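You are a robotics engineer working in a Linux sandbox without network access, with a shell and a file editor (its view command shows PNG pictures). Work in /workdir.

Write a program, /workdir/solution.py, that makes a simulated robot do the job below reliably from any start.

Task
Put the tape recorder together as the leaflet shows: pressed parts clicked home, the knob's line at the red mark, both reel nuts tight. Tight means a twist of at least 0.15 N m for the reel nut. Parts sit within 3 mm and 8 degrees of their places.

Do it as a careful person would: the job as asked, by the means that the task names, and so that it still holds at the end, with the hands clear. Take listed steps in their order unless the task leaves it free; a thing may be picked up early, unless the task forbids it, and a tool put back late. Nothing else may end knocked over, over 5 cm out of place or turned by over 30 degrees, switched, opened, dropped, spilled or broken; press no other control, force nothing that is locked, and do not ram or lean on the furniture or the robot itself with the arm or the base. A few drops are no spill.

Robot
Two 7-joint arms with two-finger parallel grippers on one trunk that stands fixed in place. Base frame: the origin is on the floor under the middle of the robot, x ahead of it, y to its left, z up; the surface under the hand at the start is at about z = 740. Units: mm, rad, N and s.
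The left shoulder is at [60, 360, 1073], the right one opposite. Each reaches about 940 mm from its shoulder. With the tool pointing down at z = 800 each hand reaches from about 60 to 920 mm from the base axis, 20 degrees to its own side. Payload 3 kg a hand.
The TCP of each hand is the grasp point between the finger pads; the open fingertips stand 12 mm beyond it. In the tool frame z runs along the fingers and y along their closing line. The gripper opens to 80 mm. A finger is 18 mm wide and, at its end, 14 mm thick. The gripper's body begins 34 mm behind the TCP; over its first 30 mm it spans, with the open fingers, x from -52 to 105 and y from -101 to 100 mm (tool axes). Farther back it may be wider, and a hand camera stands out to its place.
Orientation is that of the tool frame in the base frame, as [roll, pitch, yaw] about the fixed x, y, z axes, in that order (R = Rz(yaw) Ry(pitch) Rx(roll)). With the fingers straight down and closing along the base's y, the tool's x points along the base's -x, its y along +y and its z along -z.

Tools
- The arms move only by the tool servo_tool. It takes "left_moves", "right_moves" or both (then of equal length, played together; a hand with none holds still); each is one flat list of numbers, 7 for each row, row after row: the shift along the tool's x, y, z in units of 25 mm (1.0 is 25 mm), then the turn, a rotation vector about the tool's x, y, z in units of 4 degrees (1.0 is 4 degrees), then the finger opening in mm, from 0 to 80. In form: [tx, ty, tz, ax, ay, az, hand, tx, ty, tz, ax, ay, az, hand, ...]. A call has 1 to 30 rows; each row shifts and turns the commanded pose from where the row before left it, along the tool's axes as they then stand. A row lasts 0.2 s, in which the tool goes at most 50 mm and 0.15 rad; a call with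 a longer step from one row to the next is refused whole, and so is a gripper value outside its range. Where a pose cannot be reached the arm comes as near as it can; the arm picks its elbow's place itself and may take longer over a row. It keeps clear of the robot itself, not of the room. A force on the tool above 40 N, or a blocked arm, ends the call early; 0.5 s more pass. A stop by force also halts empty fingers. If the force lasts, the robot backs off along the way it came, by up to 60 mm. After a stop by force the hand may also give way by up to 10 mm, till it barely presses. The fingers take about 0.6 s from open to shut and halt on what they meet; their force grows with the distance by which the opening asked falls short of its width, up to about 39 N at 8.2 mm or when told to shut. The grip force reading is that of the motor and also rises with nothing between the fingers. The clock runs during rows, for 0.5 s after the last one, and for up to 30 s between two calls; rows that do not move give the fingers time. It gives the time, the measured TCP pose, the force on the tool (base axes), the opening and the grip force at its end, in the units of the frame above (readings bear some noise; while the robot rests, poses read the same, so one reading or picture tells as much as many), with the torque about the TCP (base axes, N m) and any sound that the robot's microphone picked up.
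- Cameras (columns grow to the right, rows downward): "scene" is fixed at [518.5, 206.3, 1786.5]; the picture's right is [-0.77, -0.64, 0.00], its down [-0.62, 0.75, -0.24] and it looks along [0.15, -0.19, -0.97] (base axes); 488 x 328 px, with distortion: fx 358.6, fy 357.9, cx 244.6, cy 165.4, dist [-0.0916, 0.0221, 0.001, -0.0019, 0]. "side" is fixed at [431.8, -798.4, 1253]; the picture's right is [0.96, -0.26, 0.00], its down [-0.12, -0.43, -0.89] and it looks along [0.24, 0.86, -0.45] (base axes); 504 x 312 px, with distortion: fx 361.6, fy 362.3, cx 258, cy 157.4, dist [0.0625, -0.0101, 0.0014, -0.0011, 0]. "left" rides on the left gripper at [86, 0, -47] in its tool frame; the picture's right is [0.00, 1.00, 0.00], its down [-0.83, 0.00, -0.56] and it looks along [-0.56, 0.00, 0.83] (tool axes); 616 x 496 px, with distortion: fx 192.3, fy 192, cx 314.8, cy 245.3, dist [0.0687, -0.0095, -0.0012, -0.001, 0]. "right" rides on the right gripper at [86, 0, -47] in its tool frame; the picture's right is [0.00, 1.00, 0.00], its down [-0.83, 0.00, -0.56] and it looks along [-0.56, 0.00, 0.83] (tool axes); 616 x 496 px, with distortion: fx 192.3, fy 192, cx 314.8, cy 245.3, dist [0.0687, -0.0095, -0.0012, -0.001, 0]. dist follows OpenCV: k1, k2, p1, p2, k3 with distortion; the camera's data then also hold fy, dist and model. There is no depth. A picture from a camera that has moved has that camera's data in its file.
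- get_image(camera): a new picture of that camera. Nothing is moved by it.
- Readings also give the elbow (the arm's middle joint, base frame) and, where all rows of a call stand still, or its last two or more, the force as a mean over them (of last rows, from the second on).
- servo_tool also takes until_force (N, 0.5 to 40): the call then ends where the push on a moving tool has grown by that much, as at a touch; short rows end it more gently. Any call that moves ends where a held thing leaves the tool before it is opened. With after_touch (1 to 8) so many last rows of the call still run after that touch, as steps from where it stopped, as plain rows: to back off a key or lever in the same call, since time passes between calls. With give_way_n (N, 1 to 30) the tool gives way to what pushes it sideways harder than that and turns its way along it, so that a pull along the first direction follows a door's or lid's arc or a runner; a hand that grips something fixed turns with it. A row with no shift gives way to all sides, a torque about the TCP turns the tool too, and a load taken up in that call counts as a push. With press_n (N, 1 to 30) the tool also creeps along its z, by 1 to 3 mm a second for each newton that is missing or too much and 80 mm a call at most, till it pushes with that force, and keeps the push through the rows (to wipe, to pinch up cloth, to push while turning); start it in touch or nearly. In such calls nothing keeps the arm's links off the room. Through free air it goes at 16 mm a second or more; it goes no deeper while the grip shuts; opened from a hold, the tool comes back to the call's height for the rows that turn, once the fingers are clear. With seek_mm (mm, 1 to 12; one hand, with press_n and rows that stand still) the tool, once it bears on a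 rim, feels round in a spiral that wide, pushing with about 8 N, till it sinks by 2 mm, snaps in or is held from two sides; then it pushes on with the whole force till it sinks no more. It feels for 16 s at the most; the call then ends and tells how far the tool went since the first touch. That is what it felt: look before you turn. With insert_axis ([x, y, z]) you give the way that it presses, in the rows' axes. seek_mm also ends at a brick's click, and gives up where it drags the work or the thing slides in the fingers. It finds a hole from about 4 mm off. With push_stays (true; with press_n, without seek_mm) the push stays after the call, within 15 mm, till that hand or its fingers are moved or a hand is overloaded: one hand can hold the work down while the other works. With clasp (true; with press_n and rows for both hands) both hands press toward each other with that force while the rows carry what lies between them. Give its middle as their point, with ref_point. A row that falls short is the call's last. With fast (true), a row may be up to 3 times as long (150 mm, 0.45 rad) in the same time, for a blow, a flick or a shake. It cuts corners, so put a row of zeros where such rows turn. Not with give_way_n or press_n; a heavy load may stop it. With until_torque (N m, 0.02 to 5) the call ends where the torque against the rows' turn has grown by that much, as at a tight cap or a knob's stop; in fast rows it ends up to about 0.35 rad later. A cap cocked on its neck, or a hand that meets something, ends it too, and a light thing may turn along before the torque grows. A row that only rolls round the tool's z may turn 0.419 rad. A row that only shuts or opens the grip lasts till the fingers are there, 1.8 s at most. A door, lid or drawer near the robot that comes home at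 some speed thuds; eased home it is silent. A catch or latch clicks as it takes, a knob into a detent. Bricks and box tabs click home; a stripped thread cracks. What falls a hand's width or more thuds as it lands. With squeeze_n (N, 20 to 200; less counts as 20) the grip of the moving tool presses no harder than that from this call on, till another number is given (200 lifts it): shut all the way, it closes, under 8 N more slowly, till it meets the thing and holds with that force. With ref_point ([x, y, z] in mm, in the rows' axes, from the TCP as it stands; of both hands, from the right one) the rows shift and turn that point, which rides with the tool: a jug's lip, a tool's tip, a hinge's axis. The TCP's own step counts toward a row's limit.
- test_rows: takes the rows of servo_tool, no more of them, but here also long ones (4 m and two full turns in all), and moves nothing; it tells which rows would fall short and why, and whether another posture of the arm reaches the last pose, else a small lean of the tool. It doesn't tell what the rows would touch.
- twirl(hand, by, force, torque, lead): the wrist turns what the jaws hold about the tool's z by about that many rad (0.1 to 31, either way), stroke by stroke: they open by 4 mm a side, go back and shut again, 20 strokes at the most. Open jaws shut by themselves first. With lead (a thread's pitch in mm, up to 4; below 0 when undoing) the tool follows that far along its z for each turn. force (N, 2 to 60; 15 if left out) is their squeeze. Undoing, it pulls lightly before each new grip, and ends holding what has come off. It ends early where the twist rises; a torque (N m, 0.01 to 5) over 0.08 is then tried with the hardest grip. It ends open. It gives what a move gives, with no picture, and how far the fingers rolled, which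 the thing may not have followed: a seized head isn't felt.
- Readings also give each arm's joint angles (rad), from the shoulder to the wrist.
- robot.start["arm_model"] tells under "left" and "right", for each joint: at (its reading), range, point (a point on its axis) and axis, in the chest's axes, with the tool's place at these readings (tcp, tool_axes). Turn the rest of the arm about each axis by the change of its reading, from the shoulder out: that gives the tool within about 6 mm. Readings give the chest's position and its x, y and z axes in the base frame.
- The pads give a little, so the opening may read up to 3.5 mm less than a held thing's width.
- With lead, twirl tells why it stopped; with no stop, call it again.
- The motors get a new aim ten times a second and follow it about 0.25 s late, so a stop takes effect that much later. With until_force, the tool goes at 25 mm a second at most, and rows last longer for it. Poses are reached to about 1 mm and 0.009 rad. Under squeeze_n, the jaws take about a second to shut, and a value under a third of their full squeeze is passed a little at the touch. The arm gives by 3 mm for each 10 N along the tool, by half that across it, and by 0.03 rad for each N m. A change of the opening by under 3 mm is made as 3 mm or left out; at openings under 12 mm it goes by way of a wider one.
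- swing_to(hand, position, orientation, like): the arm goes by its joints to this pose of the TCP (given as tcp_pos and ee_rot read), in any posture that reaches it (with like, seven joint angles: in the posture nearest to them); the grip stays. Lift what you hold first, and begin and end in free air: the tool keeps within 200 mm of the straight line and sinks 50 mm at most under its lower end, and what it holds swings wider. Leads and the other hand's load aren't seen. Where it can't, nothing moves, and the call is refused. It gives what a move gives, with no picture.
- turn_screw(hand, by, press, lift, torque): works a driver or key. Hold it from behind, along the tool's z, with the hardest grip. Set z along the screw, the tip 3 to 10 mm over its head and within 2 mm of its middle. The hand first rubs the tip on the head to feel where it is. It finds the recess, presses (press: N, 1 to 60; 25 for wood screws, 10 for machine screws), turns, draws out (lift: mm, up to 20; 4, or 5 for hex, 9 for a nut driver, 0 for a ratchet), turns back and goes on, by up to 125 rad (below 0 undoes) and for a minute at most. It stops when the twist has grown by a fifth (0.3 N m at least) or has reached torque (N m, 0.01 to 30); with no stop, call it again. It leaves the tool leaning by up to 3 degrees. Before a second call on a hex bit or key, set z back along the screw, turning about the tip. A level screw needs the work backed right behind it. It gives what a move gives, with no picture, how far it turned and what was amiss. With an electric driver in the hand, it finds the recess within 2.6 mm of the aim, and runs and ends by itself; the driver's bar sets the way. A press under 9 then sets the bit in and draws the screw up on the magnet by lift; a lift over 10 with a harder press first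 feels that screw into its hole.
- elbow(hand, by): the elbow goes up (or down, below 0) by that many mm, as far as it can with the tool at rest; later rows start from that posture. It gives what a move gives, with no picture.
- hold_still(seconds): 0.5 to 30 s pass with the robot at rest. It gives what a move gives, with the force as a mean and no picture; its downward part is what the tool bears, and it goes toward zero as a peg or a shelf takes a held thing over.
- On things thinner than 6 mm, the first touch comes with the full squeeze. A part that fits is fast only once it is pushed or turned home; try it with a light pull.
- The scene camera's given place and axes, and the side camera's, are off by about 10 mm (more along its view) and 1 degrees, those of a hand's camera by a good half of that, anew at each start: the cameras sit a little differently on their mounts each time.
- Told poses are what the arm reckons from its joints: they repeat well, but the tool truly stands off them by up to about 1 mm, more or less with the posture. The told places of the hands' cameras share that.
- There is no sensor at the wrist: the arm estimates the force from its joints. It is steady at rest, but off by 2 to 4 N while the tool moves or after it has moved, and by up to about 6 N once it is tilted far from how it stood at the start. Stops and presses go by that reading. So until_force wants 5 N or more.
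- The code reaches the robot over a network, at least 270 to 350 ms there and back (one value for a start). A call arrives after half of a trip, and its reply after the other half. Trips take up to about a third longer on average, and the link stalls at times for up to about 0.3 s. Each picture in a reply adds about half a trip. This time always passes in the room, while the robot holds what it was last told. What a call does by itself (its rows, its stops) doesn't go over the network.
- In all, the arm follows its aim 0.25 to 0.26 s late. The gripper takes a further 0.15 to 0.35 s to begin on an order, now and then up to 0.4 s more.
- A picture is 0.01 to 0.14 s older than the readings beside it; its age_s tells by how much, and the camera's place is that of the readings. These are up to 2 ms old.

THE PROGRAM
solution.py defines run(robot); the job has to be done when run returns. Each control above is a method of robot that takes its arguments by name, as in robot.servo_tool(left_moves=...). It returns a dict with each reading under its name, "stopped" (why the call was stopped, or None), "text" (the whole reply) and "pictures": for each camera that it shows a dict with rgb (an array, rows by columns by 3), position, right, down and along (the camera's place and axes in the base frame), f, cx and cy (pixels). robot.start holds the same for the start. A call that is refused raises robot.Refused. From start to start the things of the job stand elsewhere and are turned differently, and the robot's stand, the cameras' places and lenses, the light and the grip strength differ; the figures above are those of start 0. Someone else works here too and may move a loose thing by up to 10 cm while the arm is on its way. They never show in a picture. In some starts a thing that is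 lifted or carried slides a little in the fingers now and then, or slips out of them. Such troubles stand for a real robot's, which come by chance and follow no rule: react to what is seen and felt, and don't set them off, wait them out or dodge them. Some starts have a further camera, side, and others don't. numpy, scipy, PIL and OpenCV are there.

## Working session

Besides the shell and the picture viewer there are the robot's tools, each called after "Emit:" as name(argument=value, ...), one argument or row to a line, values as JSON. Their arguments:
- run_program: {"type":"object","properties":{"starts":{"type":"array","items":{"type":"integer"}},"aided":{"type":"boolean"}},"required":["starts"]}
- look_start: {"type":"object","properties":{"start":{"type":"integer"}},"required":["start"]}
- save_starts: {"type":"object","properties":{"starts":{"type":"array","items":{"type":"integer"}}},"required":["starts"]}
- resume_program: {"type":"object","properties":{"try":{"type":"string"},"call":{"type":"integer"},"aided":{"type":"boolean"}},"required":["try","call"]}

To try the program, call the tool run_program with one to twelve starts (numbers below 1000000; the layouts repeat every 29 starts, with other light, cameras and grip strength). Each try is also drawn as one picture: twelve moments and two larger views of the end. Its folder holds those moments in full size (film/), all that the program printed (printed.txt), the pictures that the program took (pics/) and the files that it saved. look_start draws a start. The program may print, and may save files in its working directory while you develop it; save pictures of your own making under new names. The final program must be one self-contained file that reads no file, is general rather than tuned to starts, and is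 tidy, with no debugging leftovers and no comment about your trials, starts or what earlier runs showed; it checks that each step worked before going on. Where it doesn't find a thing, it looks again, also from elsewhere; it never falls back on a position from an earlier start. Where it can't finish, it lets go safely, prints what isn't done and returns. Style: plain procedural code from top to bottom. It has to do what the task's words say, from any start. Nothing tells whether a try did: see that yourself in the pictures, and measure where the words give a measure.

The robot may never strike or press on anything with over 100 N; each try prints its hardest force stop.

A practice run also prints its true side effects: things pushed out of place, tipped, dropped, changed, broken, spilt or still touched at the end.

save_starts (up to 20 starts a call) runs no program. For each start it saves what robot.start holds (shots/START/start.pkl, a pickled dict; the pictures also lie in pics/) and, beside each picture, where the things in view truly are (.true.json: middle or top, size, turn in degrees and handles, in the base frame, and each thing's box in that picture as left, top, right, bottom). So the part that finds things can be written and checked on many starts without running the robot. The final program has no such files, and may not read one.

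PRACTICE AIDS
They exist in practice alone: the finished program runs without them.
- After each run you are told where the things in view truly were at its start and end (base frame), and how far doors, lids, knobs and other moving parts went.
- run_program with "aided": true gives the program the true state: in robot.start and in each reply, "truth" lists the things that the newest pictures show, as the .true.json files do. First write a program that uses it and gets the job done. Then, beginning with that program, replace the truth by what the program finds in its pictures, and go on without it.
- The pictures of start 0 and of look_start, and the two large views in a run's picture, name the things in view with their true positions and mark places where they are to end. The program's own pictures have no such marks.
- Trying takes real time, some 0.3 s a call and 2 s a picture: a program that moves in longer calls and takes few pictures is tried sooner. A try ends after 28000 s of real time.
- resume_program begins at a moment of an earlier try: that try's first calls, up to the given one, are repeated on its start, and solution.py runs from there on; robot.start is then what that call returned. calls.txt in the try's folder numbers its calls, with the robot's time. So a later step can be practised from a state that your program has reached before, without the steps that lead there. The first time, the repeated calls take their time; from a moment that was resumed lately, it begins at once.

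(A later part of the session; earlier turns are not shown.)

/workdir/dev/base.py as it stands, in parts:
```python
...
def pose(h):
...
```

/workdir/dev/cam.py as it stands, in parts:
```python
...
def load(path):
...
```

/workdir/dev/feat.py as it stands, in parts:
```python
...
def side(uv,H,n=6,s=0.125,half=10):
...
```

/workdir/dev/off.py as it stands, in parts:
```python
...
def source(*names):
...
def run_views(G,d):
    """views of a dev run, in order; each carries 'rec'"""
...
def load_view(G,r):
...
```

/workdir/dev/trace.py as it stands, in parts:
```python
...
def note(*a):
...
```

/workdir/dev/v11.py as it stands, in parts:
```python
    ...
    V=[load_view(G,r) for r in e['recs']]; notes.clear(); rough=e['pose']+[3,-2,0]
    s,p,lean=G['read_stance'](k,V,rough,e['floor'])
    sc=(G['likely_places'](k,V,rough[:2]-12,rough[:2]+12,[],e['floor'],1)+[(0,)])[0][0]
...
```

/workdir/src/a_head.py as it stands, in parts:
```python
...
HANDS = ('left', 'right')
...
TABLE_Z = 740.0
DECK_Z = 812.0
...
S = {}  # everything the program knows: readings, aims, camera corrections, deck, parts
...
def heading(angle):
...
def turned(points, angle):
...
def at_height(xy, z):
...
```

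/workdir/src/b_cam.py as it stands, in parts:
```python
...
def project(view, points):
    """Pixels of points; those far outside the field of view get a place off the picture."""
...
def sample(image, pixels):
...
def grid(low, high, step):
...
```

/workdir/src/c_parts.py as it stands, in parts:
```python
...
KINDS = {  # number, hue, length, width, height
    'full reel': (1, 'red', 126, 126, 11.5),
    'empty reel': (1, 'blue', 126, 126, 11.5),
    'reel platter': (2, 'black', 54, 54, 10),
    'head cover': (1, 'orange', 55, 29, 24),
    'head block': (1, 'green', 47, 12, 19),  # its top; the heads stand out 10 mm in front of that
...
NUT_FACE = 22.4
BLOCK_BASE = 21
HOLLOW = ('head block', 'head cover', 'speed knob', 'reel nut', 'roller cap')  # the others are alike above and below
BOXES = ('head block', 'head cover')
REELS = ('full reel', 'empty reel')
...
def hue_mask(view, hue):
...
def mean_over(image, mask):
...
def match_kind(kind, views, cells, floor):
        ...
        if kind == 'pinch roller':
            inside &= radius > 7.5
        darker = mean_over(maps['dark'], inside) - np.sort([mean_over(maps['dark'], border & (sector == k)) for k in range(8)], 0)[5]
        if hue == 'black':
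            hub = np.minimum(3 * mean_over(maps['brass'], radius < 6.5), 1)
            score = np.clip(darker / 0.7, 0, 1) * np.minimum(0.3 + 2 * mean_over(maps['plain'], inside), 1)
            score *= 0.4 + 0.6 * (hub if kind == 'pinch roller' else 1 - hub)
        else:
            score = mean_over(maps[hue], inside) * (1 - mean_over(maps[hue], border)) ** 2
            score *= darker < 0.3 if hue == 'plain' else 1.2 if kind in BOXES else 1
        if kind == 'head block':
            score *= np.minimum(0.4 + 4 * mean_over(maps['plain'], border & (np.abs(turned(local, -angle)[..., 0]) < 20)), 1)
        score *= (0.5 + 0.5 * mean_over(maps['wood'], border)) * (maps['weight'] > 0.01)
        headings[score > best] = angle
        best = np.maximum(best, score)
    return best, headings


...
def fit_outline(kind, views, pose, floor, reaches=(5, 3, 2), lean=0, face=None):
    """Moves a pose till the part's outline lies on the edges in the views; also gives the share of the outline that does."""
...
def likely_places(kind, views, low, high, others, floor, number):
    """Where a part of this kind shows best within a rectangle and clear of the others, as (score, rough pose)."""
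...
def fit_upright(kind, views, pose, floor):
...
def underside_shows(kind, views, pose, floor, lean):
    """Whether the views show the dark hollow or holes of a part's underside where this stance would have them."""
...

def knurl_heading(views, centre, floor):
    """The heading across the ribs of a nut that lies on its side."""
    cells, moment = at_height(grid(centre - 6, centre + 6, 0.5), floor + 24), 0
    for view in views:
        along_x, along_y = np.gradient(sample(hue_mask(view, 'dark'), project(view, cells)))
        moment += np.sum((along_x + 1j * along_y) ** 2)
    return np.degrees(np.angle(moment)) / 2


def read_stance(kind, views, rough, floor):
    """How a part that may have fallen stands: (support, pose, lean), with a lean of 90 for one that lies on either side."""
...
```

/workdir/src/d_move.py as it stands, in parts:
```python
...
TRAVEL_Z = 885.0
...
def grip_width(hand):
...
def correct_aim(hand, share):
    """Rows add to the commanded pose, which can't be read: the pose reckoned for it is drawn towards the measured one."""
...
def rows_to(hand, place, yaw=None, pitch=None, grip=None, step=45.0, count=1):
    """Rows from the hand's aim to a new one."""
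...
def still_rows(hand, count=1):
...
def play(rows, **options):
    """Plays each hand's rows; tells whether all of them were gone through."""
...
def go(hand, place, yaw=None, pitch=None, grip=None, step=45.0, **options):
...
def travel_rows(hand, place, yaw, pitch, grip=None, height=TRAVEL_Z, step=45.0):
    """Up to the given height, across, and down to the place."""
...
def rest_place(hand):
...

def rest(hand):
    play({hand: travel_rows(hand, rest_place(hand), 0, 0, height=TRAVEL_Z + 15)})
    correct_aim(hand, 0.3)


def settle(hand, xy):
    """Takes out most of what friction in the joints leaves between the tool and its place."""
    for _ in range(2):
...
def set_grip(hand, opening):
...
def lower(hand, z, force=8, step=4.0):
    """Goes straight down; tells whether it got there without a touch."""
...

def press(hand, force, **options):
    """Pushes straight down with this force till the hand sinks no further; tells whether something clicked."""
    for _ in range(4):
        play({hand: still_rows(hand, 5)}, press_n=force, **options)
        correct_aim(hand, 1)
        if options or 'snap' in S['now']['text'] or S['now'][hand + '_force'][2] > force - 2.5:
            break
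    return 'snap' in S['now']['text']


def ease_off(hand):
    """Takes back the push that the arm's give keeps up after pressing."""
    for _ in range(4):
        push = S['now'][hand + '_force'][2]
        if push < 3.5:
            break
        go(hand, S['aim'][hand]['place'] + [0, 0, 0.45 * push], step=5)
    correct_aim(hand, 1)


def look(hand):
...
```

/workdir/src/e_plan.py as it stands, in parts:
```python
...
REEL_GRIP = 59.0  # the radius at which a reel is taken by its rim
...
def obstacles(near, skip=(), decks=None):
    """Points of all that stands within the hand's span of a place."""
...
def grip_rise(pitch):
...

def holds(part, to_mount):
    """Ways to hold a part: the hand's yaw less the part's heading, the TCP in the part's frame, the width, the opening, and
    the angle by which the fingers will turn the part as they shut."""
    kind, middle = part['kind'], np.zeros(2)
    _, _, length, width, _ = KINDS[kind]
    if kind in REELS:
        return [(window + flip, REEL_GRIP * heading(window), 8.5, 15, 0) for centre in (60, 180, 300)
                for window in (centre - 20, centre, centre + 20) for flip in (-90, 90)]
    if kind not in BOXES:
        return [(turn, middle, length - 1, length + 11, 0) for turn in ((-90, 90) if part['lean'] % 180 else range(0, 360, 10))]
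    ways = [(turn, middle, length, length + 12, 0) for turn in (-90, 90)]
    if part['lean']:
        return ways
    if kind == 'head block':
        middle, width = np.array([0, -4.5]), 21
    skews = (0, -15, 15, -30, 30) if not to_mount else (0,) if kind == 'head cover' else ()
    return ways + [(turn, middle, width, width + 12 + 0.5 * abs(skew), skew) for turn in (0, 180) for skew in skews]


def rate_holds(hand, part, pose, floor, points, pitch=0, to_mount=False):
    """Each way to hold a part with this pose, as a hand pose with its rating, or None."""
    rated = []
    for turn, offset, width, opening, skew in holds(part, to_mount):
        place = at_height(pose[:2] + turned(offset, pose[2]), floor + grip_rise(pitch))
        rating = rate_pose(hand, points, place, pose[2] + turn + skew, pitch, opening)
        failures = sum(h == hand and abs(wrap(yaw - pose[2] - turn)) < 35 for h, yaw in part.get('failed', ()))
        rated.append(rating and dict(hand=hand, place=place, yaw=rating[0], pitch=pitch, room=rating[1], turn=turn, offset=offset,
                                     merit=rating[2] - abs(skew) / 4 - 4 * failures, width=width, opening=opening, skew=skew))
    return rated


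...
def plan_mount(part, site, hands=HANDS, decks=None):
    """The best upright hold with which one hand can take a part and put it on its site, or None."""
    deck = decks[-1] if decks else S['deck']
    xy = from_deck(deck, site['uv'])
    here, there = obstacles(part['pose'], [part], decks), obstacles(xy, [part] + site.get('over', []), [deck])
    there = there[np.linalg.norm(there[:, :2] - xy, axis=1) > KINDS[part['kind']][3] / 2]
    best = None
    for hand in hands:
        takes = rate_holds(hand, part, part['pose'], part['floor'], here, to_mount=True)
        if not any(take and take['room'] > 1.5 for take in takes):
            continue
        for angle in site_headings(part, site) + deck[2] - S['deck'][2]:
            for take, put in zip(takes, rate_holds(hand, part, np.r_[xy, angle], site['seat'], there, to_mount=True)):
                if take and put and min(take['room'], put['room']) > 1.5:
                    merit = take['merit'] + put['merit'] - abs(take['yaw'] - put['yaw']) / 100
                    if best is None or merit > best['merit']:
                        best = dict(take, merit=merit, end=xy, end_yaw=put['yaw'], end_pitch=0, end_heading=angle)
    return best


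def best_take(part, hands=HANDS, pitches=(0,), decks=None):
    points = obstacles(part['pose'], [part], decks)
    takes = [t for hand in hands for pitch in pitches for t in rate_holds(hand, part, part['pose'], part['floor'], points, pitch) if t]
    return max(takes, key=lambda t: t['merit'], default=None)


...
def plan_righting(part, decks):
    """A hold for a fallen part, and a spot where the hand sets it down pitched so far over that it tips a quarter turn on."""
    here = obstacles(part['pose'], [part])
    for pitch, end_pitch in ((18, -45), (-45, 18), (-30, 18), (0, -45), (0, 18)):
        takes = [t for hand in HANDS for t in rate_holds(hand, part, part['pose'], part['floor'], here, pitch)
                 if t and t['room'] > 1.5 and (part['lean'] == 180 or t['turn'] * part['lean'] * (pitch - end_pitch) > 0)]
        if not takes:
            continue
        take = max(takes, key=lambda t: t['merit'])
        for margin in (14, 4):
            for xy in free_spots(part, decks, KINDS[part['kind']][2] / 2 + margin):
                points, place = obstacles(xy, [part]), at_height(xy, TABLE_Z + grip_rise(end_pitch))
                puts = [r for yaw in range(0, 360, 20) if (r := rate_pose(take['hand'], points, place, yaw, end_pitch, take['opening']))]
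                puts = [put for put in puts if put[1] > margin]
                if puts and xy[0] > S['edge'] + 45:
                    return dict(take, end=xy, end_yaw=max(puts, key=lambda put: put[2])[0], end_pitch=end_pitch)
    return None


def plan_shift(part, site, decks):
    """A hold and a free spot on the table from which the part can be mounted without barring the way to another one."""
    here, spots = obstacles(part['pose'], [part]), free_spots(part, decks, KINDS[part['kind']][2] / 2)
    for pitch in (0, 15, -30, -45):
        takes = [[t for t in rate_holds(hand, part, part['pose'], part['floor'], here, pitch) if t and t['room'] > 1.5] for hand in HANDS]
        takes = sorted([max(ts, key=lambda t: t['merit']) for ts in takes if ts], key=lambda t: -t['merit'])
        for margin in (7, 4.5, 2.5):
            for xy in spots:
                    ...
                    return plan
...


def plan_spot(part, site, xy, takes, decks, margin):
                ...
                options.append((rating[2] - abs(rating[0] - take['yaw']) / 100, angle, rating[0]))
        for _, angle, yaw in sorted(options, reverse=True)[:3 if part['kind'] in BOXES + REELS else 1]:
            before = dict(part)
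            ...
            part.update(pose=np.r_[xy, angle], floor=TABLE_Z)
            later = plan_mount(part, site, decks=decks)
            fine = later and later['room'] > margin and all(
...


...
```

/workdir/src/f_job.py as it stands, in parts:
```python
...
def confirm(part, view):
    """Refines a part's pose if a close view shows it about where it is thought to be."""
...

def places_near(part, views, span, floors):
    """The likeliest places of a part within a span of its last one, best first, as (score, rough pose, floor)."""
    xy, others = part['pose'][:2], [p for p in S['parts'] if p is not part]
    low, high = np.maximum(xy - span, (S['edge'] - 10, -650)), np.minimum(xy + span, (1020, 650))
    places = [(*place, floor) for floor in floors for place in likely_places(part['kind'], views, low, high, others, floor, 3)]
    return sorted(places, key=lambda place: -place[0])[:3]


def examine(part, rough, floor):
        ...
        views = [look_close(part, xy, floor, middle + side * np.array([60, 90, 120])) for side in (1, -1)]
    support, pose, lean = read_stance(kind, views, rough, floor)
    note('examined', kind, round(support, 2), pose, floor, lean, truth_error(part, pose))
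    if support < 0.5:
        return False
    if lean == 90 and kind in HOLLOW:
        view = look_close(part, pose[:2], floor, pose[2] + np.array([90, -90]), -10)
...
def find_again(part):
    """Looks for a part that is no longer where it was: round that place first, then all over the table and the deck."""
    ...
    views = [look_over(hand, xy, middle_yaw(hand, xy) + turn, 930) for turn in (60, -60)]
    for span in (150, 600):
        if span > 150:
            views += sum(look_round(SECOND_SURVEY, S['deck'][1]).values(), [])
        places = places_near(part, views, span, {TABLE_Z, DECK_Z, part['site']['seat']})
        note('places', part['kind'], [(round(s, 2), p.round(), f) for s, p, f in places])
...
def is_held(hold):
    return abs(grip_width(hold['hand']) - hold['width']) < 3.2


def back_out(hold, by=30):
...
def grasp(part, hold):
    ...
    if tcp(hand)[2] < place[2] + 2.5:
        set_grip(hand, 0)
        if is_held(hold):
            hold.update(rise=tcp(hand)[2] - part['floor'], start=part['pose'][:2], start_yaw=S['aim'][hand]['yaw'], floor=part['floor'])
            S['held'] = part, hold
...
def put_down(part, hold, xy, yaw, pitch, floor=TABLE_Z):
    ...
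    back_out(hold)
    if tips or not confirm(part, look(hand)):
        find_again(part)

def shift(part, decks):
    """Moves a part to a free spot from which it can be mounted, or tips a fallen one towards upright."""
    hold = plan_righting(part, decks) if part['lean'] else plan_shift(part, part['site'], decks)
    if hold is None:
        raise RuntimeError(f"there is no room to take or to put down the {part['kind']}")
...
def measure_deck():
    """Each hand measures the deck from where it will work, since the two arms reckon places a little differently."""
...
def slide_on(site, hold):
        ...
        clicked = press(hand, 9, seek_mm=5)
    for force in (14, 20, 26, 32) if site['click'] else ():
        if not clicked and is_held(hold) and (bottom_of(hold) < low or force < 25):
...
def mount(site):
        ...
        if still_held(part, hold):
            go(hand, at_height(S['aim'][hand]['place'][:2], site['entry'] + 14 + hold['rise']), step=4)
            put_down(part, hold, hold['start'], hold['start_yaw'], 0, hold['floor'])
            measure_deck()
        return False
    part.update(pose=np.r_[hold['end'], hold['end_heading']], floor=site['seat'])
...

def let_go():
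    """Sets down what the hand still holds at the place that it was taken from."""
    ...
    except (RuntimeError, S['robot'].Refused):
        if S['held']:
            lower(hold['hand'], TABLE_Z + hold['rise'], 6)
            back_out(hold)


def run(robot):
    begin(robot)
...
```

```bash
cd /workdir && python - <<'E'
p='src/c_parts.py'; s=open(p).read()
old=s[s.index('def knurl_heading('):]
new='''def read_ribs(views, centre, floor):
    """How clearly (0 to 1) the views show the ribs of a nut that lies on its side, and the heading across them."""
    cells, moment = at_height(grid(centre - 4, centre + 4, 0.5), floor + 24.5), 0
    for view in views:
        along_x, along_y = np.gradient(sample(hue_mask(view, 'dark'), project(view, cells)), 0.5)
        moment += np.mean((along_x + 1j * along_y) ** 2) / len(views)
    return min(np.sqrt(abs(moment)) / 0.15, 1), np.degrees(np.angle(moment)) / 2


def read_stances(kind, views, rough, floor):
    """The ways in which a part that may have fallen could stand, as (support, pose, lean); 90 stands for either side."""
    _, hue, length, _, height = KINDS[kind]
    score, rough = (likely_places(kind, views, rough[:2] - 12, rough[:2] + 12, [], floor, 1) + [(0, rough)])[0]
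    if hue == 'plain':
        faces = [at_height(heading(np.arange(0, 360, 10)).T * width / 2, height) for width in (min(NUT_FACE, length), length)]
        upright, inverted = (fit_outline(kind, views, rough, floor, (6, 4, 2), face=face) for face in faces)
    else:
        upright, inverted = fit_upright(kind, views, rough, floor), fit_outline(kind, views, rough, floor, lean=180)
    stances = [(upright[1], upright[0], 0)]
    if kind in HOLLOW:
        stances.append((inverted[1] + (0.2 if underside_shows(kind, views, inverted[0], floor, 180) else -0.2), inverted[0], 180))
    if kind == 'reel nut':
        ribs, angle = read_ribs(views, rough[:2], floor)
        stances.append((ribs * score, np.r_[fit_outline(kind, views, np.r_[rough[:2], angle], floor, lean=90)[0][:2], angle], 90))
    elif length < 3 * height:
        fits = [fit_outline(kind, views, np.r_[rough[:2], angle], floor, (7, 4, 2), 90)
                for angle in ([rough[2]] if kind in BOXES else range(0, 180, 30))]
        stances += [(support, pose, 90) for pose, support in fits]
    note('stances', kind, [(round(s, 2), l) for s, _, l in stances])
    return stances
'''
s=s.replace(old,new)
s=s.replace("""        else:
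            score = mean_over(maps[hue], inside) * (1 - mean_over(maps[hue], border)) ** 2
""","""        elif hue == 'plain' and floor > TABLE_Z:  # on the grey plate only the round edge shows
            edges = [mean_over(maps['dark'], (sector == k) & (out < -0.5) & (out > -4))
                     - mean_over(maps['dark'], (sector == k) & (out > 0.5) & (out < 4)) for k in range(8)]
            score = np.tanh(np.sort(np.abs(edges), 0)[1] / 0.1) * mean_over(maps[hue], inside)
        else:
            score = mean_over(maps[hue], inside) * (1 - mean_over(maps[hue], border)) ** 2
""")
open(p,'w').write(s)

p='src/e_plan.py'; s=open(p).read()
old=s[s.index('def holds('):s.index("        place = at_height(pose[:2] + turned(offset, pose[2]), floor + grip_rise(pitch))")]
new='''def holds(part, purpose):
    """Ways to hold a part to 'mount', 'tip' or 'move' it: the hand's yaw less the part's heading, the TCP in the part's frame,
    the width, the opening, and the angle by which the fingers will turn the part as they shut."""
    kind, lean, middle = part['kind'], part['lean'], np.zeros(2)
    _, _, length, width, height = KINDS[kind]
    if kind in REELS:
        return [(window + flip, REEL_GRIP * heading(window), 8.5, 15, 0) for centre in (60, 180, 300)
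                for window in (centre - 20, centre, centre + 20) for flip in (-90, 90)]
    if kind not in BOXES and lean % 180 == 0:
        return [(turn, middle, length - 1, length + 11, 0) for turn in range(0, 360, 10)]
    skews = (0, -15, 15, -30, 30) if purpose == 'move' else (0,)
    ways = [(turn, middle, length, length + 12 + 0.2 * abs(skew), skew) for turn in (-90, 90) for skew in ((0,) if kind in BOXES else skews)]
    if purpose == 'move' or purpose == 'mount' and kind == 'head cover':
        if lean % 180:
            width = height
        elif kind == 'head block':
            width, middle = BLOCK_BASE, np.array([0, 0 if lean else -4.5])
        ways += [(turn, middle, width, width + 12 + 0.01 * length * abs(skew), skew) for turn in (0, 180) for skew in skews]
    return ways


def rate_holds(hand, part, pose, floor, points, purpose, pitch=0):
    """Each way to hold a part with this pose, as a hand pose with its rating, or None."""
    rated = []
    for turn, offset, width, opening, skew in holds(part, purpose):
'''
s=s.replace(old,new)
s=s.replace("here, to_mount=True)","here, 'mount')").replace("there, to_mount=True)","there, 'mount')")
s=s.replace("part['floor'], points, pitch) if t]","part['floor'], points, 'move', pitch) if t]")
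s=s.replace("""rate_holds(hand, part, part['pose'], part['floor'], here, pitch)
                 if t and t['room'] > 1.5 and (part['lean'] == 180 or t['turn'] * part['lean'] * (pitch - end_pitch) > 0)]""","""rate_holds(hand, part, part['pose'], part['floor'], here, 'tip', pitch)
                 if t and t['room'] > 1.5 and (either_way or t['turn'] * part['lean'] * (pitch - end_pitch) > 0)]""")
s=s.replace("""    here = obstacles(part['pose'], [part])
    for pitch, end_pitch in""","""    here, either_way = obstacles(part['pose'], [part]), part['lean'] == 180 or part['kind'] not in HOLLOW
    for pitch, end_pitch in""")
s=s.replace("rate_holds(hand, part, part['pose'], part['floor'], here, pitch) if t and t['room'] > 1.5] for hand in HANDS]","rate_holds(hand, part, part['pose'], part['floor'], here, 'move', pitch) if t and t['room'] > 1.5] for hand in HANDS]")
s=s.replace("[:3 if part['kind'] in BOXES + REELS else 1]:","[:3 if part['kind'] in BOXES + REELS or part['lean'] else 1]:")
s=s.replace("later = plan_mount(part, site, decks=decks)","later = plan_righting(part, decks) if part['lean'] else plan_mount(part, site, decks=decks)")
s=s.replace("from which the part can be mounted without barring","from which the part can be mounted or righted without barring")
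s=s.replace("""def best_take(part, hands=HANDS, pitches=(0,), decks=None):""","""def best_take(part, hands=HANDS, decks=None):""")
s=s.replace("for hand in hands for pitch in pitches for t in rate_holds(hand, part, part['pose'], part['floor'], points, 'move', pitch) if t]","for hand in hands for t in rate_holds(hand, part, part['pose'], part['floor'], points, 'move') if t]")
open(p,'w').write(s)

p='src/d_move.py'; s=open(p).read()
old=s[s.index('def press('):s.index('def ease_off(')]
new='''def press(hand, force, **options):
    """Pushes straight down with this force till the hand sinks no further; tells whether something clicked."""
    for _ in range(4):
        aside = np.array(S['now'][hand + '_force'][:2])  # the arm strains sideways under a push, which would jam the part
        relief = rows_to(hand, S['aim'][hand]['place'] + at_height(0.15 * aside * (np.linalg.norm(aside) > 5 and not options), 0))
        play({hand: relief + still_rows(hand, 4)}, press_n=force, **options)
        correct_aim(hand, 1)
        if options or 'snap' in S['now']['text'] or S['now'][hand + '_force'][2] > force - 2.5:
            break
    return 'snap' in S['now']['text']


'''
s=s.replace(old,new)
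s=s.replace("""def rest(hand):
    play({hand: travel_rows(hand, rest_place(hand), 0, 0, height=TRAVEL_Z + 15)})
    correct_aim(hand, 0.3)
""","""def rest(hand):
    for height in (TRAVEL_Z + 15, TRAVEL_Z + 70):
        if play({hand: travel_rows(hand, rest_place(hand), 0, 0, height=height)}):
            correct_aim(hand, 0.3)
            return
    raise RuntimeError(f'the {hand} arm could not be drawn back')
""")
open(p,'w').write(s)

p='src/f_job.py'; s=open(p).read()
s=s.replace("""    xy, others = part['pose'][:2], [p for p in S['parts'] if p is not part]
    low, high = np.maximum(xy - span, (S['edge'] - 10, -650)), np.minimum(xy + span, (1020, 650))
    places = [(*place, floor) for floor in floors for place in likely_places(part['kind'], views, low, high, others, floor, 3)]
    return sorted(places, key=lambda place: -place[0])[:3]
""","""    others = [p for p in S['parts'] if p is not part]
    low, high = (np.clip(part['pose'][:2] + by, (S['edge'], -650), (1020, 650)) for by in (-span, span))
    places = [(*place, floor) for floor in {TABLE_Z, DECK_Z, part['site']['seat']}
              for place in likely_places(part['kind'], views, low, high, others, floor, 2)]
    return sorted(places, key=lambda place: -place[0])[:4]
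""")
s=s.replace("def places_near(part, views, span, floors):","def places_near(part, views, span):").replace("places_near(part, views, span, {TABLE_Z, DECK_Z, part['site']['seat']})","places_near(part, views, span)")
s=s.replace("for span in (150, 600):\n        if span > 150:","for span in (220, 700):\n        if span > 220:")
s=s.replace("    support, pose, lean = read_stance(kind, views, rough, floor)\n","    doubt = 0.06 * part.get('misfits', 0)  # a part that would not go on its site is less likely to be upright\n    support, pose, lean = max(read_stances(kind, views, rough, floor), key=lambda stance: stance[0] - doubt * (stance[2] == 0))\n")
s=s.replace("    if support < 0.5:\n        return False\n    if lean == 90","    if support < 0.55:\n        return False\n    if lean == 90")
s=s.replace("    return abs(grip_width(hold['hand']) - hold['width']) < 3.2\n","    return grip_width(hold['hand']) > 3\n")
s=s.replace("""        set_grip(hand, 0)
        if is_held(hold):
""","""        width = set_grip(hand, 0)
        if is_held(hold) and abs(width - hold['width']) < (6 if hold['skew'] else 3.2):
""")
s=s.replace("    hold = plan_righting(part, decks) if part['lean'] else plan_shift(part, part['site'], decks)\n    if hold is None:","    hold = part['lean'] and plan_righting(part, decks) or plan_shift(part, part['site'], decks)\n    if not hold:")
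s=s.replace("    if tips or not confirm(part, look(hand)):","    if part['lean'] or not confirm(part, look(hand)):")
s=s.replace("for force in (14, 20, 26, 32) if","for force in (14, 20, 26, 30, 30) if")
s=s.replace("""            go(hand, at_height(S['aim'][hand]['place'][:2], site['entry'] + 14 + hold['rise']), step=4)
            put_down(part, hold, hold['start'], hold['start_yaw'], 0, hold['floor'])
            measure_deck()
""","""            put_back()
            part['misfits'] = part.get('misfits', 0) + 1
            find_again(part)
            measure_deck()
""")
s=s.replace('''def shift(part, decks):''','''def put_back():
    """Sets down what the hand holds at the place that it was taken from."""
    part, hold = S['held']
    hand = hold['hand']
    ease_off(hand)
    go(hand, S['aim'][hand]['place'] + [0, 0, 24], step=4)
    correct_aim(hand, 1)
    put_down(part, hold, hold['start'], hold['start_yaw'], hold['pitch'], hold['floor'])


def shift(part, decks):''')
old=s[s.index('def let_go():'):s.index('def run(robot):')]
new='''def withdraw():
    """Lets go of what is still held, back at its place or else right below the hand, and draws both arms back."""
    for step in ('put back', 'let go', *HANDS):
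        try:
            if step == 'put back' and S['held']:
                put_back()
            elif step == 'let go' and S['held']:
                hold = S['held'][1]
                lower(hold['hand'], TABLE_Z + hold['rise'], 6)
                back_out(hold)
            elif step in HANDS:
                rest(step)
        except (RuntimeError, S['robot'].Refused) as trouble:
            print('While withdrawing:', trouble)


'''
s=s.replace(old,new)
s=s.replace("""        if S['held']:
            let_go()
    for hand in HANDS:
        rest(hand)
""","""    withdraw()
""")
open(p,'w').write(s)
E
sed -i "s/s,p,lean=G\['read_stance'\](k,V,rough,e\['floor'\])/s,p,lean=max(G['read_stances'](k,V,rough,e['floor']),key=lambda x:x[0])/" dev/v11.py; python dev/v11.py nut | sort -k3,4 -s | grep -v '^  .* 0 m1\| 180 m'
cat > dev/v13.py <<'E'
from off import *
G=source(*'abcdef'); S=G['S']; G['note']=lambda *a:None
d='/workdir/runs/023_start8'; R=run_views(G,d)
for t,st,kind in ((1047,9,'roller cap'),(1102,10,'roller cap'),(1483,15,'reel nut'),(1680,16,'reel nut'),(1866,16,'reel nut')):
    s=pickle.load(open(d+'/state%d.pkl'%st,'rb')); S.update(s); i=max(k for k,r in enumerate(R) if r['t']<t+0.6); V=[load_view(G,r) for r in R[i-1:i+1]]
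    site=[x for x in S['sites'] if not x.get('done') and x['kind']==kind][-1 if t in(1680,1866) else 0]; part=site['part']; part['pose'][:2]=(V[0]['tcp'][:2]+V[1]['tcp'][:2])/2
    t0=time.time(); print(t,[(round(a,2),b[:2],c) for a,b,c in G['places_near'](part,V,220)],time.time()-t0)
    if t==1102:
        for p,lean in (([712.7,298.8,124.6],90),([620.8,-59.3,62],-90)):
            part.update(pose=np.array(p),lean=lean); t0=time.time(); h=G['plan_righting'](part,[S['deck']]) or G['plan_shift'](part,site,[S['deck']]); print(h,time.time()-t0)
E
python dev/v13.py | sed 's/np.float64//g; s/array//g'
```

```text
   348 reel nut 0 m0.98 {0: 0.88, 180: 0.16, 90: 0.10999999940395355} [0.15 0.08] [ 0.1 -0.3  0. ]
   349 reel nut 0 m0.99 {0: 1.0, 180: 0.39, 90: 0.11999999731779099} [0.13 0.3 ] [ 0.2 -0.1  0. ]
   1805 reel nut 0 m0.55 {0: 0.68, 180: 0.58, 90: 0.20999999344348907} [0.07 0.08] [0.7 0.9 0. ]
   1947 reel nut 89 m0.83 {0: 0.54, 180: 0.34, 90: 0.83} [-0.35 -0.05] [2.3 0.8 1.3]
   1994 reel nut 89 m0.83 {0: 0.5, 180: 0.33, 90: 0.83} [-0.33 -0.06] [2.7 0.4 1.9]
   0 reel nut 90 m0.91 {0: 0.42, 180: 0.06, 90: 0.91} [-0.62 -0.14] [1.5 1.  0.2]
-- 1512 reel nut None m0.58 {0: 0.45, 180: 0.11, 90: 0.58} [-0.06  0.  ] None
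-- 1523 reel nut None m0.39 {0: 0.4, 180: 0.24, 90: 0.05000000074505806} [0.16 0.03] None
-- 1589 reel nut None m0.37 {0: 0.41, 180: 0.05, 90: 0.1599999964237213} [-0.46  0.28] None
-- 1601 reel nut None m0.58 {0: 0.36, 180: 0.2, 90: 0.58} [-0.02  0.01] None
-- 1695 reel nut None m0.32 {0: 0.4, 180: 0.09, 90: 0.03999999910593033} [-0.03 -0.04] None
-- 1707 reel nut None m0.64 {0: 0.29, 180: 0.16, 90: 0.20999999344348907} [ 0.06 -0.01] None
-- 1719 reel nut None m0.52 {0: 0.38, 180: 0.24, 90: 0.4000000059604645} [-0.  0.] None
-- 1765 reel nut None m0.36 {0: 0.35, 180: 0.05, 90: 0.20000000298023224} [-0.21 -0.1 ] None
-- 1782 reel nut None m0.65 {0: 0.35, 180: 0.11, 90: 0.25} [ 0.04 -0.03] None
-- 1792 reel nut None m0.28 {0: 0.11, 180: 0.3, 90: 0.12999999523162842} [0.24 0.33] None
-- 1879 reel nut None m0.60 {0: 0.41, 180: 0.14, 90: 0.3700000047683716} [-0.07  0.3 ] None
-- 1891 reel nut None m0.62 {0: 0.38, 180: 0.15, 90: 0.07999999821186066} [-0.07 -0.01] None
-- 1904 reel nut None m0.41 {0: 0.4, 180: 0.57, 90: 0.41} [-0.07  0.54] None
-- 1965 reel nut None m0.35 {0: 0.28, 180: 0.02, 90: 0.2199999988079071} [-0.28 -0.08] None
-- 1980 reel nut None m0.27 {0: 0.09, 180: 0.34, 90: 0.11999999731779099} [0.35 0.15] None
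1047 [(1.0, ([712. , 297.9]), 740.0), (0.59, ([624. ,  81.9]), 826.3), (0.56, ([668. ,   3.9]), 826.3), (0.52, ([648. ,  67.9]), 812.0)] 0.319124698638916
1102 [(0.67, ([614.  , 158.55]), 826.3), (0.66, ([620.  , -57.45]), 740.0), (0.62, ([796.  , -23.45]), 812.0), (0.6, ([610.  , 174.55]), 812.0)] 0.3225417137145996
{'hand': 'left', 'place': ([712.7 , 298.8 , 755.62]), 'yaw': (-85.39999999999999), 'pitch': 15, 'room': (1.50393214893856), 'turn': 180, 'offset': ([0., 0.]), 'merit': (-5.571108227820735), 'width': 11.5, 'opening': 27.7, 'skew': -30, 'end': ([705.  , 364.62]), 'end_yaw': (-40.000000000000064), 'end_pitch': 15} 1.4100227355957031
None 0.039368391036987305
1483 [(0.75, ([740.  , 304.85]), 740.0), (0.67, ([800.  , 240.85]), 812.0), (0.65, ([628.  ,  78.85]), 812.0), (0.65, ([646.  , 100.85]), 833.5)] 0.515437126159668
1680 [(0.63, ([738.  ,  -7.25]), 833.5), (0.61, ([802.  , -15.25]), 812.0), (0.58, ([780.  ,  96.75]), 833.5), (0.58, ([630.  ,  90.75]), 812.0)] 0.41231250762939453
1866 [(0.64, ([648., 180.]), 833.5), (0.63, ([800., -22.]), 812.0), (0.62, ([652., -20.]), 833.5), (0.57, ([ 658., -198.]), 740.0)] 0.38130688667297363
```

```bash
cd /workdir; ls; ls dev src; wc -l src/*.py; cat dev/build.sh
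```

```text
__pycache__
dev
pics
runs
shots
solution.py
src
start0
dev:
base.py
build.sh
cal009.npz
cal017.pkl
calib0.py
cam.py
cand0.pkl
cand6.pkl
crops.py
dry.py
exam.pkl
feat.py
lg.sh
m.png
m0.png
m2.png
m6.png
mont.py
o1.txt
o2.txt
off.py
q.py
r1.py
r2.py
r3.py
t0.py
t1.py
tipped.pkl
tmp
trace.py
truthtab.py
v1.py
v10.py
v11.py
v12.py
v13.py
v2.py
v2s.py
v3.py
v4.py
v5.py
v6.py
v7.py
v8.py
v9.py
x_drop.py
x_exp.py
x_nut.py

src:
a_head.py
b_cam.py
c_parts.py
d_move.py
e_plan.py
f_job.py
   57 src/a_head.py
  184 src/b_cam.py
  310 src/c_parts.py
  204 src/d_move.py
  236 src/e_plan.py
  584 src/f_job.py
 1575 total
#!/bin/sh
cd /workdir; cat src/[a-z]_*.py dev/trace.py "$@" > solution.py; python -m py_compile solution.py && wc -l solution.py
```

```bash
cd /workdir; cat src/a_head.py src/b_cam.py
```

```text
"""Assembles the tape recorder. Lengths are in mm and angles in degrees unless a name says otherwise."""
import cv2
import numpy as np
from scipy import ndimage
from scipy.optimize import least_squares
from scipy.spatial import cKDTree
from scipy.spatial.transform import Rotation

HANDS = ('left', 'right')
SIDE = {'left': 1, 'right': -1}
TABLE_Z = 740.0
DECK_Z = 812.0

# The deck's frame: u runs to the right as seen from its front, v to its back.
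CASE = np.array([145.0, 110.0])
PLATE = np.array([140.0, 105.0])
SPINDLES = ((-72, 42), (72, 42))
GUIDE_POSTS = ((-118, -50), (118, -50))
PINCH_POST = (58, -74)
CAPSTAN = (58, -55)
BRASS_PINS = ((-28, -55), (4, -55))
BLOCK_SITE = (-12, -53.6)
COVER_SITE = (-12, -58.2)
KNOB_SHAFT = (-78, -84)
RED_MARK = (-78, -66.6)

S = {}  # everything the program knows: readings, aims, camera corrections, deck, parts


def wrap(angle, near=0.0, period=360.0):
    return near + (angle - near + period / 2) % period - period / 2


def heading(angle):
    return np.array([np.cos(np.radians(angle)), np.sin(np.radians(angle))])


def bearing(vector):
    return np.degrees(np.arctan2(vector[1], vector[0]))


def turned(points, angle):
    c, s = heading(angle)
    return np.asarray(points, float) @ np.array([[c, s], [-s, c]])


def at_height(xy, z):
    xy = np.asarray(xy, float)
    return np.concatenate([xy, np.broadcast_to(z, xy.shape[:-1])[..., None]], -1)


def from_deck(deck, uv):
    return deck[:2] + turned(uv, deck[2])


def to_deck(deck, xy):
    return turned(np.asarray(xy, float) - deck[:2], -deck[2])


# ---------------------------------------------------------------- cameras

CAMERA_SEAT = np.array([86, 0, -47.3])


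def make_view(camera, picture, readings):
    """A picture with its told pose and, for a hand's camera, the pose and opening of that hand."""
    view = dict(camera=camera, told=np.array(picture['position'], float), dist=np.array(picture['dist'], float),
                axes=np.array([picture['right'], picture['down'], picture['along']], float),
                K=np.array([[picture['f'], 0, picture['cx']], [0, picture['fy'], picture['cy']], [0, 0, 1]]),
                rgb=cv2.GaussianBlur(picture['rgb'].astype(np.float32), (0, 0), 0.7) + 6)
    if camera in HANDS:
        view['tcp'], view['tool'] = tool_pose(camera, readings)
        view['opening'] = readings[camera + '_grip_width']
        view['told'] = view['tcp'] + view['tool'] @ CAMERA_SEAT
    return view


def tool_pose(hand, readings):
    return np.array(readings[hand + '_tcp_pos'], float), Rotation.from_euler('xyz', readings[hand + '_ee_rot']).as_matrix()


def camera_pose(view, mount=None):
    if view['camera'] not in HANDS:
        return view['told'], view['axes']
    mount = S['mount'][view['camera']] if mount is None else mount
    place = view['told'] + mount[:3] @ view['axes']
    return place, Rotation.from_rotvec(mount[3:] / 100).as_matrix().T @ view['axes']


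def project(view, points):
    """Pixels of points; those far outside the field of view get a place off the picture."""
    place, axes = camera_pose(view)
    q = (np.asarray(points, float) - place) @ axes.T
    ahead = q[..., 2] > 0.4 * np.linalg.norm(q, axis=-1)
    x, y = (np.where(ahead, q[..., i] / np.maximum(q[..., 2], 1e-6), -2.4) for i in (0, 1))
    k1, k2, p1, p2, k3 = view['dist']
    r2 = x * x + y * y
    scale = np.where(ahead, 1 + r2 * (k1 + r2 * (k2 + r2 * k3)), 1)
    bent = np.stack([x * scale + 2 * p1 * x * y + p2 * (r2 + 2 * x * x), y * scale + p1 * (r2 + 2 * y * y) + 2 * p2 * x * y], -1)
    return bent * np.diag(view['K'])[:2] + view['K'][:2, 2]


def sight_lines(view, pixels):
    flat = cv2.undistortPointsIter(np.asarray(pixels, float).reshape(-1, 1, 2), view['K'], view['dist'], None, None, (3, 40, 1e-8))
    return np.c_[flat.reshape(-1, 2), np.ones(len(flat))]


def in_sight(view, points):
    """Whether points lie in the picture and are not hidden by the hand's own fingers or body."""
    pixels = project(view, points)
    seen = ((pixels > 2) & (pixels < np.array(view['rgb'].shape[1::-1]) - 3)).all(-1)
    if view['camera'] in HANDS:
        eye, q = ((p - view['tcp']) @ view['tool'] for p in (camera_pose(view)[0], points))
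        crossing = eye + (q - eye) * ((eye[0] - 11) / np.maximum(eye[0] - q[..., :1], 1e-6))
        aside, ahead = np.abs(crossing[..., 1]) - view['opening'] / 2, crossing[..., 2]
        hidden = (ahead < 16) & (aside > -1.5) & (aside < 20 + 1.3 * np.maximum(-3 - ahead, 0)) | (ahead < -25)
        seen &= ~((q[..., 0] < 11) & hidden)
    return seen


def sample(image, pixels):
    flat = pixels.reshape(-1, 2).astype(np.float32)
    flat = np.concatenate([flat, np.zeros((-len(flat) % 1000, 2), np.float32)]).reshape(-1, 1000, 2)
    values = cv2.remap(image, flat, None, cv2.INTER_LINEAR, borderMode=cv2.BORDER_REPLICATE)
    return values.reshape(-1, *image.shape[2:])[:pixels[..., 0].size].reshape(pixels.shape[:-1] + image.shape[2:])


def grid(low, high, step):
    return np.stack(np.meshgrid(*(np.arange(a, b + step / 2, step) for a, b in zip(low, high)), indexing='ij'), -1)


# ---------------------------------------------------------------- the deck

def search_deck(views):
    """Rough pose (x, y, heading of u) of the grey plate anywhere in front of the robot, or None."""
    step = 5.0
    cells = grid((400, -600), (1200, 600), step)
    total, count = np.zeros(cells.shape[:2], np.float32), np.zeros(cells.shape[:2], np.float32)
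    for view in views:
        log = np.log(sample(view['rgb'], project(view, at_height(cells, DECK_Z))))
        seen = in_sight(view, at_height(cells, DECK_Z))
        if not seen.any():
            continue
        warmth = log[..., 0] - log[..., 2]
        plate = (warmth < np.percentile(warmth[seen], 80) - 0.3) & (log[..., 2] > np.percentile(log[..., 2][seen], 98) - 0.5)
        total += seen * (2.0 * plate - 1)
        count += seen
    evidence = total / (count + 0.5)
    best = (0.35, None)
    for angle in np.arange(-180, 0, 3.0):
        out = np.max(np.abs(turned(grid((-210, -210), (210, 210), step), -angle)) - PLATE, axis=-1)
        inside, border = out < -5, (out > 5) & (out < 30)
        score = cv2.filter2D(evidence, -1, (inside / inside.sum() - border / border.sum()).astype(np.float32) / 2)
        if score.max() > best[0]:
            best = (score.max(), np.r_[cells.reshape(-1, 2)[score.argmax()], angle])
    return best[1]


def plate_edges(view, deck, reach):
    """Points of the plate's edges within reach pixels of where they should be: sight line, axis, side, pixels per mm."""
    found = []
    for axis in (0, 1):
        for side in (-1, 1):
            uv = np.zeros((int(PLATE[1 - axis] / 2) - 2, 2))
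            uv[:, 1 - axis] = np.linspace(6 - PLATE[1 - axis], PLATE[1 - axis] - 6, len(uv))
            uv[:, axis] = side * PLATE[axis]
            spots = [at_height(from_deck(deck, uv + d), DECK_Z) for d in (0, np.eye(2)[1 - axis], side * np.eye(2)[axis])]
            here, along, out = (project(view, p) for p in spots)
            seen = in_sight(view, spots[0]) & in_sight(view, spots[2])
            if not seen.any():
                continue
            here, along, out = here[seen], (along - here)[seen], (out - here)[seen]
            normal = along[:, ::-1] * [1, -1] / np.linalg.norm(along, axis=1)[:, None]
            gain = (normal * out).sum(1)
            normal *= np.sign(gain)[:, None]
            steps = np.arange(-reach - 2, reach + 2.1, 0.25)
            profile = sample(view['rgb'], here[:, None] + steps[:, None] * normal[:, None]) @ [-0.5, 0, 1]
            fall = profile[:, :-8] - profile[:, 8:]
            peak = fall[:, 4:-4].argmax(1) + 4
            before, top, after = (fall[np.arange(len(peak)), peak + k] for k in (-3, 0, 3))
            good = (top > 10) & (top > before) & (top > after)
            if good.any():
                offset = steps[peak + 4] + 0.375 * (before - after) / np.minimum(before - 2 * top + after, -1e-6)
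                lines = sight_lines(view, (here + offset[:, None] * normal)[good])
                found.append(np.c_[lines, np.tile([axis, side], (len(lines), 1)), np.abs(gain[good])])
    return np.concatenate(found) if found else np.zeros((0, 6))


def edge_errors(view, edges, deck, mount):
    place, axes = camera_pose(view, mount)
    rays = edges[:, :3] @ axes
    uv = to_deck(deck, place[:2] + rays[:, :2] * ((DECK_Z - place[2]) / rays[:, 2])[:, None])
    axis = edges[:, 3].astype(int)
    return (uv[np.arange(len(uv)), axis] * edges[:, 4] - PLATE[axis]) * edges[:, 5]


def calibrate(hand, sets, reaches):
    """Fits the camera's true seat on the hand to sets of (views, deck pose); gives the deck poses and the median error."""
    x = np.concatenate([S['mount'][hand]] + [deck for _, deck in sets])
    for reach in reaches:
        edges = [(6 + 3 * i, view, plate_edges(view, x[6 + 3 * i:9 + 3 * i], reach))
                 for i, (views, _) in enumerate(sets) for view in views]

        def errors(x):
            return np.concatenate([edge_errors(view, e, x[i:i + 3], x[:6]) for i, view, e in edges] + [x[:6] / 30])

        fit = least_squares(errors, x, loss='cauchy', f_scale=max(0.4, reach / 8))
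        x = fit.x
        S['mount'][hand] = x[:6]
    return x[6:].reshape(-1, 3), np.median(np.abs(fit.fun))


def fit_deck(views, deck, reaches):
    """Refines a deck pose; gives None unless edges of both directions bear it out."""
    for reach in reaches:
        edges = [(view, plate_edges(view, deck, reach)) for view in views]

        def errors(x, start=deck):
            return np.concatenate([edge_errors(view, e, x, None) for view, e in edges] + [(x - start) * [0.02, 0.02, 0.05]])

        fit = least_squares(errors, deck, loss='cauchy', f_scale=max(0.4, reach / 8))
        deck = fit.x
    axis = np.concatenate([e[:, 3] for _, e in edges])[np.abs(fit.fun[:-3]) < 0.6]
    return deck if min((axis == 0).sum(), (axis == 1).sum()) >= 15 else None


def balance_white(hand, views, deck):
    """The grey plate gives the camera's colour cast and its level of brightness."""
    spots = at_height(from_deck(deck, grid(20 - PLATE, PLATE - 20, 10).reshape(-1, 2)), DECK_Z)
    rgb = np.concatenate([sample(v['rgb'], project(v, spots))[in_sight(v, spots)] for v in views])
    S['white'][hand] = (np.median(rgb / rgb[:, 1:2], 0) * np.percentile(rgb[:, 1], 75)).astype(np.float32)


def face_deck(views, deck):
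    """The plate's outline fits both ways round; the red mark tells front from back."""
    def redness(pose):
        spots = at_height(from_deck(pose, RED_MARK + grid((-4, -4), (4, 4), 1).reshape(-1, 2)), DECK_Z)
        colours = [sample(v['rgb'], project(v, spots)) for v in views if in_sight(v, spots).all()]
        return max([np.ptp(np.log(c[:, 0] / c[:, 1])) for c in colours], default=0.15)

    return max((deck, deck + [0, 0, 180]), key=redness)
```

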